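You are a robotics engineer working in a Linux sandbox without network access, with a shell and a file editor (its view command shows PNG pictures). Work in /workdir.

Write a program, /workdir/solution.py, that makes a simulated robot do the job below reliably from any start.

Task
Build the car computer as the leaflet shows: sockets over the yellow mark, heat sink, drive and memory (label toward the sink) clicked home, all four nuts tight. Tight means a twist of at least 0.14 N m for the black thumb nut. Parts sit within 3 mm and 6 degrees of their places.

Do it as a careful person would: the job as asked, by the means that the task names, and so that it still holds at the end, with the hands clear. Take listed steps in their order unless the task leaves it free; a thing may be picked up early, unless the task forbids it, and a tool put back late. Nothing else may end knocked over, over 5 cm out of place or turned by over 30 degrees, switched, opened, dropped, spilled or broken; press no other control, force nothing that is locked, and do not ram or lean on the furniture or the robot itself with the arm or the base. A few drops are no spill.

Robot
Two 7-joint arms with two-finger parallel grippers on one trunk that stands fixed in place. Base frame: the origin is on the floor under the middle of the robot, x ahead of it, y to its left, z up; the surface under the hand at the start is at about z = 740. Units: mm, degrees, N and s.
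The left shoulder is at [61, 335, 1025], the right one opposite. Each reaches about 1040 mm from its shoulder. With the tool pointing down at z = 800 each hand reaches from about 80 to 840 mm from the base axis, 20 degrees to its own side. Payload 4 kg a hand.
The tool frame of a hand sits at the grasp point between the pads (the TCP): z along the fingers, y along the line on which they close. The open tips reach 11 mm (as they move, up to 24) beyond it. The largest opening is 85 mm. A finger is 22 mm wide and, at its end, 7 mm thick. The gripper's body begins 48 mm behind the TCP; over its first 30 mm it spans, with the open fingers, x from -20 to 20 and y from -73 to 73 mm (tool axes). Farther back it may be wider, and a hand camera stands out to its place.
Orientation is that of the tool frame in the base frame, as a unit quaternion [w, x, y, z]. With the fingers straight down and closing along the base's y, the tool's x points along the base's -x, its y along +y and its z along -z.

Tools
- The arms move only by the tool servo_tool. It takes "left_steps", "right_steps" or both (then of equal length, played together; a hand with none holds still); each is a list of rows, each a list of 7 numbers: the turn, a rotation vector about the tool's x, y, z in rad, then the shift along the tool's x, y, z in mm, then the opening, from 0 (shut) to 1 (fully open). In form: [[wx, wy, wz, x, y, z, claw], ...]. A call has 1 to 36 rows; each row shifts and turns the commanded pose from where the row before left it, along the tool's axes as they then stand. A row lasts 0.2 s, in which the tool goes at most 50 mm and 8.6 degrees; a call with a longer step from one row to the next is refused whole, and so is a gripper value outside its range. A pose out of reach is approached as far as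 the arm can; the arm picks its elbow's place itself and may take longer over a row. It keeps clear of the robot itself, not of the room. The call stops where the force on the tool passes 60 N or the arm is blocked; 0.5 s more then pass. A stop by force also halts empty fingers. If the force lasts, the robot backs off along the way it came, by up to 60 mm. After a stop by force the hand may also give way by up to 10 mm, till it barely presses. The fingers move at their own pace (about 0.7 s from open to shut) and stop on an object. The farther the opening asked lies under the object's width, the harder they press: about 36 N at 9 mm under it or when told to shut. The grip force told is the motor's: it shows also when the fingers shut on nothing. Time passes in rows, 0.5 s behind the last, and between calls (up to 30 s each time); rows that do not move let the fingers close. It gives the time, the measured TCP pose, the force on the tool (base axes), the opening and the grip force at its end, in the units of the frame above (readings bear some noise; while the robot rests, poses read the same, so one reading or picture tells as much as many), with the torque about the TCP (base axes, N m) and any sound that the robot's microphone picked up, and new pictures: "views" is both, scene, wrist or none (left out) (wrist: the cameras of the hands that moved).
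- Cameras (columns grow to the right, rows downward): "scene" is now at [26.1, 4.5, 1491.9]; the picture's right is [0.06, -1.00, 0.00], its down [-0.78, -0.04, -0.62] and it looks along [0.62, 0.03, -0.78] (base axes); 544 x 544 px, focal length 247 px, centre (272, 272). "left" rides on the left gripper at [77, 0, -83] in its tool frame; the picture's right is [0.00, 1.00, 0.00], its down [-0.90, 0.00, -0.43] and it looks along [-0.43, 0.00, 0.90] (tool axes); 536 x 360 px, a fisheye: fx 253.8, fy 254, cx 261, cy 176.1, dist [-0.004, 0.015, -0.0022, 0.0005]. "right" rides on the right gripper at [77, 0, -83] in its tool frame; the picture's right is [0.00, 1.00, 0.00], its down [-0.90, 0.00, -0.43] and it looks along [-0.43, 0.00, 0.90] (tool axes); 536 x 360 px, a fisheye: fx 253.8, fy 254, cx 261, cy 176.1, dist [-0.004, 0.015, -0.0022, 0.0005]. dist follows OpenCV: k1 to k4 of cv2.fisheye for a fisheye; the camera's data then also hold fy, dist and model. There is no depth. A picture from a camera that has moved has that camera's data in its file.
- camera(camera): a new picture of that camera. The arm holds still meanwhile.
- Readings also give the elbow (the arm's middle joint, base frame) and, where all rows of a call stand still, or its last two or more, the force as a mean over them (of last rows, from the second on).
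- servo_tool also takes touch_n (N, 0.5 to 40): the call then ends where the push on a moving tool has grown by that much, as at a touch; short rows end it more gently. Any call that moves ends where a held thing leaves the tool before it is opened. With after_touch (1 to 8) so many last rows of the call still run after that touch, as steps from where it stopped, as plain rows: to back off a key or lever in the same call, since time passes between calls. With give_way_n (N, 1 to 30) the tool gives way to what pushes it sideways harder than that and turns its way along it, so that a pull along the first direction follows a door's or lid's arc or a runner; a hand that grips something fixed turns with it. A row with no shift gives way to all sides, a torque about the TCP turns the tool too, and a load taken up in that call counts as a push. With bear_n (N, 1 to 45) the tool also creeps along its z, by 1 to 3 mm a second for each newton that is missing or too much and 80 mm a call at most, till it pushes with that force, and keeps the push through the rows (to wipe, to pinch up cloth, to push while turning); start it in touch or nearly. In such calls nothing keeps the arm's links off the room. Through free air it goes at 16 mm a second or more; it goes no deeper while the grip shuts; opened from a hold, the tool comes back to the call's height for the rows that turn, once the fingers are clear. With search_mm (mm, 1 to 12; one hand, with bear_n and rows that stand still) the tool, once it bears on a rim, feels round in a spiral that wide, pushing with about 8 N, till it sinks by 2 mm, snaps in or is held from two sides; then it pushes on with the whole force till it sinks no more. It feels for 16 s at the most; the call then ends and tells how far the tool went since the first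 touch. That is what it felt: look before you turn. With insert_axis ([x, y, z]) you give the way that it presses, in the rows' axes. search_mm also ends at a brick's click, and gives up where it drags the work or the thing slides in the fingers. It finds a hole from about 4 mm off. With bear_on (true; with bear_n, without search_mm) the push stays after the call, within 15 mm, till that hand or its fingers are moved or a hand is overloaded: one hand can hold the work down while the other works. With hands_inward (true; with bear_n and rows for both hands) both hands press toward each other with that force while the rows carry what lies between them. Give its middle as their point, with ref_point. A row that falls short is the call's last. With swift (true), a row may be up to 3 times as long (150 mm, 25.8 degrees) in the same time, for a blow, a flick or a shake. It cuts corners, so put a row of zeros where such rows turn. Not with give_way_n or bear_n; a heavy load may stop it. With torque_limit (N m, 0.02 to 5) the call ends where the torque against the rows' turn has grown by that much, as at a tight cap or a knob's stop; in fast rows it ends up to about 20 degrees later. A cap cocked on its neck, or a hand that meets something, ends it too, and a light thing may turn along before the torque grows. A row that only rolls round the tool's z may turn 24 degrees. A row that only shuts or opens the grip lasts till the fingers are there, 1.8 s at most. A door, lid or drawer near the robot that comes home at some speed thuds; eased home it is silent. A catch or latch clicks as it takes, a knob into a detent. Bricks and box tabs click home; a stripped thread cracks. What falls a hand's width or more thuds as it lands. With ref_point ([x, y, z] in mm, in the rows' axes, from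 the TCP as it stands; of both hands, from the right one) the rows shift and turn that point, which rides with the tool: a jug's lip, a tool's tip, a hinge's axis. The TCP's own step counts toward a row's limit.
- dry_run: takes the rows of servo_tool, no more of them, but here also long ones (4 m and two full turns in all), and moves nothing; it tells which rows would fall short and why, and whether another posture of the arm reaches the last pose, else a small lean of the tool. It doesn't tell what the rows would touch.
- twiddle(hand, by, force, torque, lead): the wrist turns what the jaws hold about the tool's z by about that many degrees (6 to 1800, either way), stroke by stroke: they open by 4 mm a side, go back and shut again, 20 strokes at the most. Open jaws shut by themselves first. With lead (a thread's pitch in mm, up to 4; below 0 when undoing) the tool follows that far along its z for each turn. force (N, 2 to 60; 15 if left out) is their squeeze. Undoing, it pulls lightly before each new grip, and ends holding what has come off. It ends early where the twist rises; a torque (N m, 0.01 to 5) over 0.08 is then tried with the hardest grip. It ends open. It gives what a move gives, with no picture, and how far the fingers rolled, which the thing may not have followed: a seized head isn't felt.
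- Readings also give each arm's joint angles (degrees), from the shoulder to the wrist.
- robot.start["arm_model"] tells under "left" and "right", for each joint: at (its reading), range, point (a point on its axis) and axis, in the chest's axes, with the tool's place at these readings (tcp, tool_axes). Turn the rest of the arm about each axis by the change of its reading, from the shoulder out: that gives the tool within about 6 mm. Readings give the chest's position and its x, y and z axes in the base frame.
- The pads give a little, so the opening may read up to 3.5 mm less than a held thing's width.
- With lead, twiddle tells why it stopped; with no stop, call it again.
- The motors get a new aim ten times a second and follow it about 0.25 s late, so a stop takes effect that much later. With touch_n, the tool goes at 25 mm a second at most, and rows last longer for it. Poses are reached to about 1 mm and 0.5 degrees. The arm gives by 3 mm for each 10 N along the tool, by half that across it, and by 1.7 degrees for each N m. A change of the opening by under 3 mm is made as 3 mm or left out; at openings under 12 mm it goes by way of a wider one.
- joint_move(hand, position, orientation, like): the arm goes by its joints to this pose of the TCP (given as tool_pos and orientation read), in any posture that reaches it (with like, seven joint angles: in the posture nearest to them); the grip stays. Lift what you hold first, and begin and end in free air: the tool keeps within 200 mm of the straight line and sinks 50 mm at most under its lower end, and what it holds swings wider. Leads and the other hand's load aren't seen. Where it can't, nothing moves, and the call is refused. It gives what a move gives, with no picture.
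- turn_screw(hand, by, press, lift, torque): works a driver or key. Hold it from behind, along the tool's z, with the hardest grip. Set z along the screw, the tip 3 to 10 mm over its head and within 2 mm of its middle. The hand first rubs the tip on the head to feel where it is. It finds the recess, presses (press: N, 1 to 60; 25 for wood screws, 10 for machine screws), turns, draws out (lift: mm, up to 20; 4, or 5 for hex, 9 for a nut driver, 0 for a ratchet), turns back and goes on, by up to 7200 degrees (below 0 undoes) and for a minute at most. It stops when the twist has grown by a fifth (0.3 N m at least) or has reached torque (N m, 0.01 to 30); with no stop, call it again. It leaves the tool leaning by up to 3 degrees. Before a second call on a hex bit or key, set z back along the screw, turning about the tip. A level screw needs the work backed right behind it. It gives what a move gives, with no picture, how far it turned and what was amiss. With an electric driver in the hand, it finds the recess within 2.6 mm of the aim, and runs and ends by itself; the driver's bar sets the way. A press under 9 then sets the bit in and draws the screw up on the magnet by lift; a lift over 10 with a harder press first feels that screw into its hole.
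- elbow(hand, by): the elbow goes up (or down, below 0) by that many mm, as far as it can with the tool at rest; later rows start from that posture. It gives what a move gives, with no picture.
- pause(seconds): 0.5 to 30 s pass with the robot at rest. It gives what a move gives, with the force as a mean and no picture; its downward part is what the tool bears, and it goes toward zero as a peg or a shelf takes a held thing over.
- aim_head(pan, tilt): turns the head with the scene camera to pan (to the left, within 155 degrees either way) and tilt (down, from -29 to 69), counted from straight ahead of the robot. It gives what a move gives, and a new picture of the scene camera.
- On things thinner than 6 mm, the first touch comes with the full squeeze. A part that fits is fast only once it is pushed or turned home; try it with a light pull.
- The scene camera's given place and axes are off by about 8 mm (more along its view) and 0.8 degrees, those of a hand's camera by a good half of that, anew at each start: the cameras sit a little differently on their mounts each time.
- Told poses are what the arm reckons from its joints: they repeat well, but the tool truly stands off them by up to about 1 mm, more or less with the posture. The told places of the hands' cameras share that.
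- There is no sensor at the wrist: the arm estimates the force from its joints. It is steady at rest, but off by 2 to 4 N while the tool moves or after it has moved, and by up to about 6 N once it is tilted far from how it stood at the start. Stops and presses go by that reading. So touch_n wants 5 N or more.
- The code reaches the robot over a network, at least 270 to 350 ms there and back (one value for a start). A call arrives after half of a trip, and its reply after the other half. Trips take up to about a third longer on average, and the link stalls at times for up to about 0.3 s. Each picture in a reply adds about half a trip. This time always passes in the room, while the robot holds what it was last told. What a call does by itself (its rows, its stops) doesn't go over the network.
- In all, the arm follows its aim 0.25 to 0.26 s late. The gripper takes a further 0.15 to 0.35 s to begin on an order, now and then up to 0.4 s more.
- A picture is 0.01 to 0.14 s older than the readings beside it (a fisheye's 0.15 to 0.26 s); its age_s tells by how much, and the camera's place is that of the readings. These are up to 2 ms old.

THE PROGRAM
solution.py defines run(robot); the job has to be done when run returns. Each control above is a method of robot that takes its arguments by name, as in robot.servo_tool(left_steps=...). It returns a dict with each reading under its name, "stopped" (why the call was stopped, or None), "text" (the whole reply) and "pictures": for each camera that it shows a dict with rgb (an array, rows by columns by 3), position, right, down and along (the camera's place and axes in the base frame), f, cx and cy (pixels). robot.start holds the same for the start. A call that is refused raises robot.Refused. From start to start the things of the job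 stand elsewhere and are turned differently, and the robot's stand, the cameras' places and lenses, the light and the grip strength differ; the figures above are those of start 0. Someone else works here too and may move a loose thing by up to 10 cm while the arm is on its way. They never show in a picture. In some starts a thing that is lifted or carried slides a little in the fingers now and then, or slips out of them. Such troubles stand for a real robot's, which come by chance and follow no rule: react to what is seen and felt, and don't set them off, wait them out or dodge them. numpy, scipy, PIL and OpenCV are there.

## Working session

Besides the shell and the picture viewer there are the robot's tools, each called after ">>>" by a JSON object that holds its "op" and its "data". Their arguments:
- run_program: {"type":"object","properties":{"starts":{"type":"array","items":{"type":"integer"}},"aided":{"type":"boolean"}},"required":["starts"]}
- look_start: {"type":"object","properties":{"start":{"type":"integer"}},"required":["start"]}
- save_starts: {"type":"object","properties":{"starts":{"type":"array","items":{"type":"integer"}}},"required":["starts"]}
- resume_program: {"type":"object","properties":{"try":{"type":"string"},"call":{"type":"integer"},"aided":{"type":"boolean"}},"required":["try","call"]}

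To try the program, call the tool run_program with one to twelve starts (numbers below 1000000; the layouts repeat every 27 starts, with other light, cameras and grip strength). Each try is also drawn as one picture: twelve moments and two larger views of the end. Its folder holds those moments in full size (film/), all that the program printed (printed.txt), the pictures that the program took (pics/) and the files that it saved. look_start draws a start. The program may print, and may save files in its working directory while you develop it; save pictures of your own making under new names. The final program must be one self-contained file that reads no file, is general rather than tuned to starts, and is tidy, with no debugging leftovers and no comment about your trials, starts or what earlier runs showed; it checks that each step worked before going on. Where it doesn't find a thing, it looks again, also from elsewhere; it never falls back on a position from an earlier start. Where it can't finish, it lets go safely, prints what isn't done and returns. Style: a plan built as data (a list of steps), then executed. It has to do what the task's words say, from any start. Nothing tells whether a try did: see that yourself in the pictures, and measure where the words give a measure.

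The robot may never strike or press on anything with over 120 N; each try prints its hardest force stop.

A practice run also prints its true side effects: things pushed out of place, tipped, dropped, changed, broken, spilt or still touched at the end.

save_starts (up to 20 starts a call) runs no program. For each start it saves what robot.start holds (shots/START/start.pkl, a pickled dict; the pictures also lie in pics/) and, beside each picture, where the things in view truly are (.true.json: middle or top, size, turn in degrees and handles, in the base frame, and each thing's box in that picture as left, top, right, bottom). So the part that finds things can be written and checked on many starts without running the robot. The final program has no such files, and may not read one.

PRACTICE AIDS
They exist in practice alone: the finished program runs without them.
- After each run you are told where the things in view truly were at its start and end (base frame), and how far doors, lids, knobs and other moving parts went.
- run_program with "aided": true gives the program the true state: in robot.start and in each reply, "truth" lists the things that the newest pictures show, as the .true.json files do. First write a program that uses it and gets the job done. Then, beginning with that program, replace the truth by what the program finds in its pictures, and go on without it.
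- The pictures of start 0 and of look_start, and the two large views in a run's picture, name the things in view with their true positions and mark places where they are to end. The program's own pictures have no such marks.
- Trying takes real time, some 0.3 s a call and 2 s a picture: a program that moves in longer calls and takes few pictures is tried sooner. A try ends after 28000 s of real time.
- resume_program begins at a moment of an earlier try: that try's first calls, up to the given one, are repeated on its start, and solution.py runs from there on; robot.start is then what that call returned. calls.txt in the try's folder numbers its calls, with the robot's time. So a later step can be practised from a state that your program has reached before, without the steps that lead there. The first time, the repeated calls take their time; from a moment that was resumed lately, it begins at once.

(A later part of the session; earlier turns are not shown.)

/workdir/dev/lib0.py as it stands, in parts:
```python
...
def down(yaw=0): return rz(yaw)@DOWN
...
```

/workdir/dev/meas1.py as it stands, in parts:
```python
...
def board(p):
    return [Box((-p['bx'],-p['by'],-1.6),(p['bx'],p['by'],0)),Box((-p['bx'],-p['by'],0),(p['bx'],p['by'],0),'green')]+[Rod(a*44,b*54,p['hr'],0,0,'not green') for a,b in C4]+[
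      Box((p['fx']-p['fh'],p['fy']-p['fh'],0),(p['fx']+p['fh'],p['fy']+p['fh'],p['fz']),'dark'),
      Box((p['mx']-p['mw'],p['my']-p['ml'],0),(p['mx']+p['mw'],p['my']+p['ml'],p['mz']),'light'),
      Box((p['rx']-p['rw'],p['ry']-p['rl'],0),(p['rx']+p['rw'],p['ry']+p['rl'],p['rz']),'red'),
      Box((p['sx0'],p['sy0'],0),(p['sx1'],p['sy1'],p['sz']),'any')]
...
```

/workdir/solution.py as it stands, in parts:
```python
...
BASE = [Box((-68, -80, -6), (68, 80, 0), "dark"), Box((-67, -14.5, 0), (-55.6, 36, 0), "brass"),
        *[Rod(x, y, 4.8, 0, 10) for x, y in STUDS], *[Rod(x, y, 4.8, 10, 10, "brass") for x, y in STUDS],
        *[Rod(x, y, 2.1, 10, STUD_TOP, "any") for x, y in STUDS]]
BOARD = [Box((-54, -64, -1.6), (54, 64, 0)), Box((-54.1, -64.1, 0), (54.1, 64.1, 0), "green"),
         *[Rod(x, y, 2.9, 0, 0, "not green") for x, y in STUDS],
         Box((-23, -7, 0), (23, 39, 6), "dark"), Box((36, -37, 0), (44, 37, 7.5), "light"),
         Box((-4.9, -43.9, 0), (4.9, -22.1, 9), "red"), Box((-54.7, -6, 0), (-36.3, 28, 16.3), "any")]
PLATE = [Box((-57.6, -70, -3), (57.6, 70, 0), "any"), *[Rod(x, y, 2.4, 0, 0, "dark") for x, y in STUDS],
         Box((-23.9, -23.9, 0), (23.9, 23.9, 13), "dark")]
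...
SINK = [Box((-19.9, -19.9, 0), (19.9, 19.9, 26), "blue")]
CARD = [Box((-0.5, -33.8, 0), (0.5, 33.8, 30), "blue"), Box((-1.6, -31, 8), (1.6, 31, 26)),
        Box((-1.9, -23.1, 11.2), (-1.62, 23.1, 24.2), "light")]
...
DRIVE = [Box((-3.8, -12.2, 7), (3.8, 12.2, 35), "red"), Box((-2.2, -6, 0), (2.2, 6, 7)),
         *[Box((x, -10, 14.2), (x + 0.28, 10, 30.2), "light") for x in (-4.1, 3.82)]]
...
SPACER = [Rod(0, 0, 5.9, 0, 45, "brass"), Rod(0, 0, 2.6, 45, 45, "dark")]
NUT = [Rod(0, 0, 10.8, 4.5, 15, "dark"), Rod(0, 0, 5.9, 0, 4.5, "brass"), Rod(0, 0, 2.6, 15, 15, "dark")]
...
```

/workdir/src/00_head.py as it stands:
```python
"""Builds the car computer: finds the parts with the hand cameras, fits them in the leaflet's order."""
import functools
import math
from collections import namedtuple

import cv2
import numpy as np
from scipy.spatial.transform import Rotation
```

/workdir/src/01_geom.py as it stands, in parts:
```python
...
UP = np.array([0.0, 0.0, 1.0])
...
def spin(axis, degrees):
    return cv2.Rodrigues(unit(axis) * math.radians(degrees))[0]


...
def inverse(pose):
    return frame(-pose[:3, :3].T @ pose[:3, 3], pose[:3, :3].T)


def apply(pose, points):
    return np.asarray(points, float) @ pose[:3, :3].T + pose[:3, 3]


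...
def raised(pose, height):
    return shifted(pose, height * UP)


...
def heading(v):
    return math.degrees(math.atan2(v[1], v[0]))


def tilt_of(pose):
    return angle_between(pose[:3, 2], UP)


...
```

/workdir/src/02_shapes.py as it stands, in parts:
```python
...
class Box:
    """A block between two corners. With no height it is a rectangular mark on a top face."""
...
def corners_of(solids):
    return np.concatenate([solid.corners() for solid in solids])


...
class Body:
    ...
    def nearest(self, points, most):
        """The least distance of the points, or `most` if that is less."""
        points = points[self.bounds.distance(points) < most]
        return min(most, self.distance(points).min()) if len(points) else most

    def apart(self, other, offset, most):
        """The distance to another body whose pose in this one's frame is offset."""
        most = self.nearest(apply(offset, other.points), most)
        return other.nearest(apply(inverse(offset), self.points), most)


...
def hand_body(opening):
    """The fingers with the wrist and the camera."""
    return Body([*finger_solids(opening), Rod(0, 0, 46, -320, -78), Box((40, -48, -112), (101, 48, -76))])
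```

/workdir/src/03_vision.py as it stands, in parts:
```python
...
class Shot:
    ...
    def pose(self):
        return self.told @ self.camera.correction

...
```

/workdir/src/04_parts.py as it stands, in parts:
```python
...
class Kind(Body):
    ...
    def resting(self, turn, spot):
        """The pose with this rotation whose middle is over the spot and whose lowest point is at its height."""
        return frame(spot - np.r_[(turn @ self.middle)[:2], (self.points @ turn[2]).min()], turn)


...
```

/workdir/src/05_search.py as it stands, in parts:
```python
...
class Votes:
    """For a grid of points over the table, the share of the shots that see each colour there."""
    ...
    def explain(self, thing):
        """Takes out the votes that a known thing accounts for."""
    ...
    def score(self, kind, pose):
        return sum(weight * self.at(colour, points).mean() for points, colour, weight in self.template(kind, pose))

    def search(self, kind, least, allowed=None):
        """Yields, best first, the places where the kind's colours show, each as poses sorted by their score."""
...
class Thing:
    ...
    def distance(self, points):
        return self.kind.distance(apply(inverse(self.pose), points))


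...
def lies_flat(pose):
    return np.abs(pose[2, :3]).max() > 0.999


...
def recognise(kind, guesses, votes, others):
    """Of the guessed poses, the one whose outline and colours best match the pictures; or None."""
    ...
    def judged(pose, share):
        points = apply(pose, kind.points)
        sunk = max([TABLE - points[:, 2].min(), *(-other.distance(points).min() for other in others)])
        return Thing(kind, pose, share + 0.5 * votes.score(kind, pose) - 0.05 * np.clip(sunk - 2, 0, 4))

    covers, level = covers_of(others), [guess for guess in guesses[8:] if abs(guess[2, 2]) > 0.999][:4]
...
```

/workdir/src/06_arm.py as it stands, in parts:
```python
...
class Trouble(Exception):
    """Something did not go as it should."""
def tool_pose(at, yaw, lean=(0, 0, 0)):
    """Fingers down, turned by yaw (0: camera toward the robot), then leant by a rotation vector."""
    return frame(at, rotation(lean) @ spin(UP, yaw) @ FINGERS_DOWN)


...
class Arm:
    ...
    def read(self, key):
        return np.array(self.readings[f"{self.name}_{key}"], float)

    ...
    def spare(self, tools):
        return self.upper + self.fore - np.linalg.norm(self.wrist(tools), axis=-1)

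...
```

```bash
cd /workdir; python3 - <<'E'
p='/workdir/src/05_search.py'; s=open(p).read()
s=s.replace('''        return Thing(kind, pose, share + 0.5 * votes.score(kind, pose) - 0.05 * np.clip(sunk - 2, 0, 4))
''','''        doubt = 0.05 * np.clip(sunk - 2, 0, 4) + 0.06 * (not lies_flat(pose))
        return Thing(kind, pose, share + 0.5 * votes.score(kind, pose) - doubt)
''')
s=s.replace("return np.abs(pose[2, :3]).max() > 0.999","return np.abs(pose[2, :3]).max() > 0.9995 or abs(pose[2, 2]) < 0.03")
open(p,'w').write(s)
E
cat > src/07_bench.py <<'E'
# ---------------------------------------------------------------- the bench

KINDS = (WORK, BASE, BOARD, SINK, PLATE, DRIVE, CARD, SPACER, NUT)
SURVEY_AREA = ((230, -560), (900, 500))


class Bench:
    """What is known to be on the table."""

    def __init__(self):
        self.things, self.cloth = [], np.zeros((0, 3))

    def loose(self, kind):
        return [thing for thing in self.things if thing.kind is kind and not thing.fitted]

    def the(self, kind):
        for thing in self.things:
            if thing.kind is kind:
                return thing
        raise Trouble(f"the {kind.name} is not to be seen")

    def others(self, *things):
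        return [thing for thing in self.things if thing not in things]

    def update(self, thing, pose):
        """Notes a new pose; a fitted thing takes the whole assembly along."""
        change = pose @ inverse(thing.pose)
        for other in self.things:
            if other is thing or (thing.fitted and other.fitted):
                other.pose = change @ other.pose

    def within_field(self, places):
        """Which places lie on the table, short of the leaflet behind the work board."""
        if not self.loose(WORK):
            return np.ones(len(places), bool)
        x = apply(inverse(self.the(WORK).pose), np.c_[places, np.zeros(len(places))])[:, 0]
        return (x > -400) & (x < 160)

    def find(self, kind, votes, others, least):
        """The things of one kind that the votes and pictures show, besides the others."""
        wanted = kind.count - sum(thing.fitted for thing in others if thing.kind is kind)
        places = itertools.islice(votes.search(kind, 0.25, self.within_field), wanted + 2 * (kind.size < 45))
        found = [recognise(kind, guesses, votes, others) for guesses in places] if wanted else []
        found = sorted((thing for thing in found if thing and thing.match > least), key=lambda thing: -thing.match)
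        if kind is not WORK:
            for thing in found[:wanted]:
                votes.explain(thing)
        return found[:wanted]

    def take_stock(self, shots, kinds=KINDS):
        """Forgets all loose things and finds them afresh in pictures of the whole table."""
        votes = Votes(shots, *SURVEY_AREA)
        self.things = [thing for thing in self.things if thing.fitted]
        for thing in self.things:
            votes.explain(thing)
        for kind in kinds:
            self.things += self.find(kind, votes, self.things, 0.55)
        places = votes.place(np.argwhere(votes.colours["green"][::2, ::2, ::2] > 0.6) * 2)
        self.cloth = places[np.abs(places[:, 1] - self.the(WORK).pose[1, 3]) > 320]

    def refresh(self, shots, centre, radius, sought):
        """Looks over close pictures for the sought kind and the small parts; gives the sought things it saw."""
        votes, seen = Votes(shots, centre[:2] - radius - sought.size, centre[:2] + radius + sought.size), []
        kinds = [kind for kind in KINDS if kind is sought or kind in (SINK, SPACER, NUT)]
        doubted = [thing for kind in kinds for thing in self.loose(kind)
                   if np.abs(thing.middle - centre)[:2].max() < radius + sought.size]
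        for thing in self.others(*doubted, self.the(WORK)):
            votes.explain(thing)
        for kind in kinds:
            old = [thing for thing in self.loose(kind) if thing in doubted or kind.count == 1]
            found = self.find(kind, votes, self.others(*old, *doubted), 0.8)
            for thing in old:
                replaced = any(kind.count == 1 or math.dist(thing.middle, new.middle) < 12 for new in found)
                if replaced or (kind is sought and math.dist(thing.middle, centre) < 12):
                    self.things.remove(thing)
            self.things += found
            seen += found if kind is sought else []
        return seen

    def room(self, body, pose, things, most):
        """How far a body at this pose keeps off the table, the cloth and the things, up to `most`."""
        points, back = apply(pose, body.points), inverse(pose)
        reach = Box(points.min(0), points.max(0))
        room = body.nearest(apply(back, self.cloth), min(most, reach.low[2] - TABLE))
        for thing in things:
            if room > 0 and reach.distance(thing.middle[None])[0] < thing.kind.size + 90:
                room = body.apart(thing.kind, back @ thing.pose, room)
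        return room

    def level_spots(self, margin):
        """A grid of points that have level ground for this far (along x and y) round them."""
        work = self.the(WORK)
        grid = np.mgrid[-340:100:10, -300:301:10].reshape(2, -1).T
        beyond = (np.abs(grid) - (140, 300)) / margin
        on_board, on_table = (beyond < -0.75).all(1), beyond[:, 0] > 1.1
        spots = apply(work.pose, np.c_[grid, np.zeros(len(grid))])
        spots[:, 2] = np.where(on_board, TABLE + 12, TABLE)
        return spots[on_board | on_table]

    def free_spots(self, thing, count):
        """Places with much room round them where a thing may be set down."""
        spots = self.level_spots(thing.kind.size + 15)
        work = self.the(WORK)
        probes = apply(inverse(work.pose), spots + 5 * UP)
        room = np.min([other.distance(spots + 5 * UP) for other in self.others(thing, work)]
                      + [solid.distance(probes) for solid in work.kind.solids[2:]], axis=0) - thing.kind.size
        merit = np.minimum(room, 50) - 0.04 * np.linalg.norm(spots - thing.middle, axis=1)
        merit = np.where(room > 15, merit - 0.06 * np.abs(spots[:, :2] - (480, 0)).sum(1), -np.inf)
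        chosen = []
        while len(chosen) < count and merit.max() > -np.inf:
            chosen.append(spots[merit.argmax()])
            merit[np.linalg.norm(spots - chosen[-1], axis=1) < 70] = -np.inf
        return chosen


E
cat > src/08_planner.py <<'E'
# ---------------------------------------------------------------- planning grasps

# Taking `thing`, whose pose or one of its twins is `start`, with a grasp and setting it down at `goal`.
Way = namedtuple("Way", "cost arm thing grasp start goal")
SLACK_OPEN, SLACK_RELEASE = 12, 9


class Planner:
    def __init__(self, bench, arms):
        self.bench, self.arms = bench, arms

    def strains(self, arm, kind, grasps, poses):
        """For each grasp and pose of a part: the tool's pose and its strain, infinite where it meets the ground."""
        tools = poses[None] @ np.array([grasp.pose for grasp in grasps])[:, None]
        strain = arm.strain(tools)
        corners = corners_of(hand_body(grasps[0].width).solids)
        ground = np.minimum((poses[:, 2, :3] @ kind.points.T).min(1) + poses[:, 2, 3], TABLE + 12)
        g, p = np.nonzero(np.isfinite(strain))
        low = (tools[g, p, 2, :3] @ corners.T).min(1) + tools[g, p, 2, 3] < ground[p] + 0.3
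        strain[g[low], p[low]] = np.inf
        return tools, strain

    def crowding(self, tool, opening, thing):
        room = self.bench.room(hand_body(opening), tool, self.bench.others(thing), 6)
        return 4 * (6 - room) if room > 0.2 else np.inf

    def best_way(self, thing, grasps, goals, onward=lambda goal: 0.0, source=None):
        """The cheapest way to take the thing (lying at source, if given) to one of the goals; or None."""
        starts, goals = (thing.pose if source is None else source) @ thing.kind.twins, np.array(goals)
        later = functools.lru_cache(maxsize=None)(lambda k: onward(goals[k]))

        def cheapest(tools, strains, opening, extra, limit):
            best = limit, None
            for k in np.argsort(strains):
                if strains[k] >= best[0]:
                    break
                cost = strains[k] + self.crowding(tools[k], opening, thing)
                if cost < best[0] and cost + extra(k) < best[0]:
                    best = cost + extra(k), k
            return best

        options, best = [], Way(np.inf, *[None] * 5)
        for arm in self.arms:
            ends = [self.strains(arm, thing.kind, grasps, poses) for poses in (starts, goals)]
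            options += [(grasp.cost + ends[0][1][g].min() + ends[1][1][g].min(), arm, grasp,
                         *[(tools[g], strain[g]) for tools, strain in ends]) for g, grasp in enumerate(grasps)]
        for least, arm, grasp, pick, place in sorted(options, key=lambda option: option[0]):
            if least >= best.cost:
                break
            limit = best.cost - grasp.cost
            taking, s = cheapest(*pick, grasp.width + SLACK_OPEN, lambda k: 0, limit - place[1].min())
            if s is not None:
                setting, g = cheapest(*place, grasp.width + SLACK_RELEASE, later, limit - taking)
                if g is not None:
                    best = Way(grasp.cost + taking + setting, arm, thing, grasp, starts[s], goals[g])
        return best if best.arm else None

    def direct(self, thing, seat, source=None):
        return self.best_way(thing, thing.kind.grasps, seat @ thing.kind.twins, source=source)

    def set_upright(self, thing, seat, spots, source=None):
        """A way to set the thing down upright where it can be taken to its seat."""
        def onward(goal):
            way = self.direct(thing, seat, goal)
            return way.cost / 2 if way else np.inf

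        goals = [thing.kind.resting(spin(UP, yaw), spot) for spot in spots for yaw in range(0, 360, 30)]
        return self.best_way(thing, [*thing.kind.grasps, *thing.kind.tipping], goals, onward, source)

    def set_on_side(self, thing, seat, spots):
        """A way to lay the thing on its side where it can then be set upright."""
        def onward(goal):
            middle = apply(goal, thing.kind.middle)
            way = self.set_upright(thing, seat, [min(spots, key=lambda spot: math.dist(spot, middle))], goal)
            return way.cost if way else np.inf

        goals = [thing.kind.resting(spin(UP, yaw) @ spin((0, 1, 0), 90) @ spin(UP, half), spot)
                 for spot in spots for yaw in range(0, 360, 30) for half in (0, 180)]
        return self.best_way(thing, thing.kind.tipping, goals, onward)

    def route(self, things, seat):
        """The next move toward the seat with any of the things, and whether it ends there."""
        def indirect(plan):
            return [plan(thing, seat, spots) for thing in things for spots in [self.bench.free_spots(thing, 5)] if spots]

        kind = things[0].kind
        stages = [lambda: [self.direct(thing, seat) for thing in things]]
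        stages += [lambda: indirect(self.set_upright)] * (kind not in (CARD, DRIVE))
        stages += [lambda: indirect(self.set_on_side)] * (kind in (SPACER, NUT))
        for stage in stages:
            ways = [way for way in stage() if way]
            if ways:
                return min(ways, key=lambda way: way.cost), stage is stages[0]
        raise Trouble(f"no grasp leads from the {kind.name} to its place")

    def shortfall(self, bases):
        """For each pose of the base plate, how much reach is lacking for the work on it."""
        lack = np.zeros(len(bases))
        for step in PLAN:
            parts = self.bench.loose(step.kind)
            if step.on and parts and step.kind.size < 45:
                middle = np.mean([part.middle for part in parts], axis=0)
                arm = min(self.arms, key=lambda arm: math.dist(arm.shoulder, middle))
                above = bases[:, :3, :] @ (*step.seat[:2, 3], step.entry + 75, 1)
                lack = np.maximum(lack, 25 - arm.spare(np.array([tool_pose(at, 0) for at in above])))
        return lack

    def sites(self):
        """Yields, best first, poses that suit the base plate better than its own."""
        base, work = self.bench.the(BASE), self.bench.the(WORK)
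        yaw = heading(base.pose[:3, 0])
        poses = np.array([BASE.resting(spin(UP, heading(work.pose[:3, 0])), spot)
                          for spot in self.bench.level_spots(np.array([68, 80]))])
        costs = 4 * self.shortfall(poses) + 0.25 * np.linalg.norm(poses[:, :3, 3] - base.pose[:3, 3], axis=1)
        costs += 20 * (poses[:, 2, 3] < TABLE + 12)
        staying = 4 * self.shortfall(base.pose[None])[0] - 50
        if tilt_of(base.pose) > 1.5 or abs(yaw) > 45:
            staying = np.inf
        others, ranked = self.bench.others(base), []
        for k in np.argsort(costs):
            while ranked and ranked[0][0] <= costs[k]:
                yield poses[heapq.heappop(ranked)[1]]
            if costs[k] >= staying:
                break
            room = self.bench.room(BASE, raised(poses[k], 2), others, 1)
            if room > 0.5:
                room = self.bench.room(BASE, raised(poses[k], 25), [], 25)
                room = min(BASE.apart(other.kind, inverse(poses[k]) @ other.pose, room)
                           for other in others if other is not work)
                if room > 6 and costs[k] + 2 * (25 - room) < staying:
                    heapq.heappush(ranked, (costs[k] + 2 * (25 - room), k))
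        while ranked:
            yield poses[heapq.heappop(ranked)[1]]


E
sed -i 's/^import functools$/import functools\nimport heapq\nimport itertools/' src/00_head.py; printf '\n' >> src/00_head.py; tail -c 200 src/00_head.py | cat -A | tail -4
```

```text
import numpy as np$
from scipy.spatial.transform import Rotation$
$
$
```

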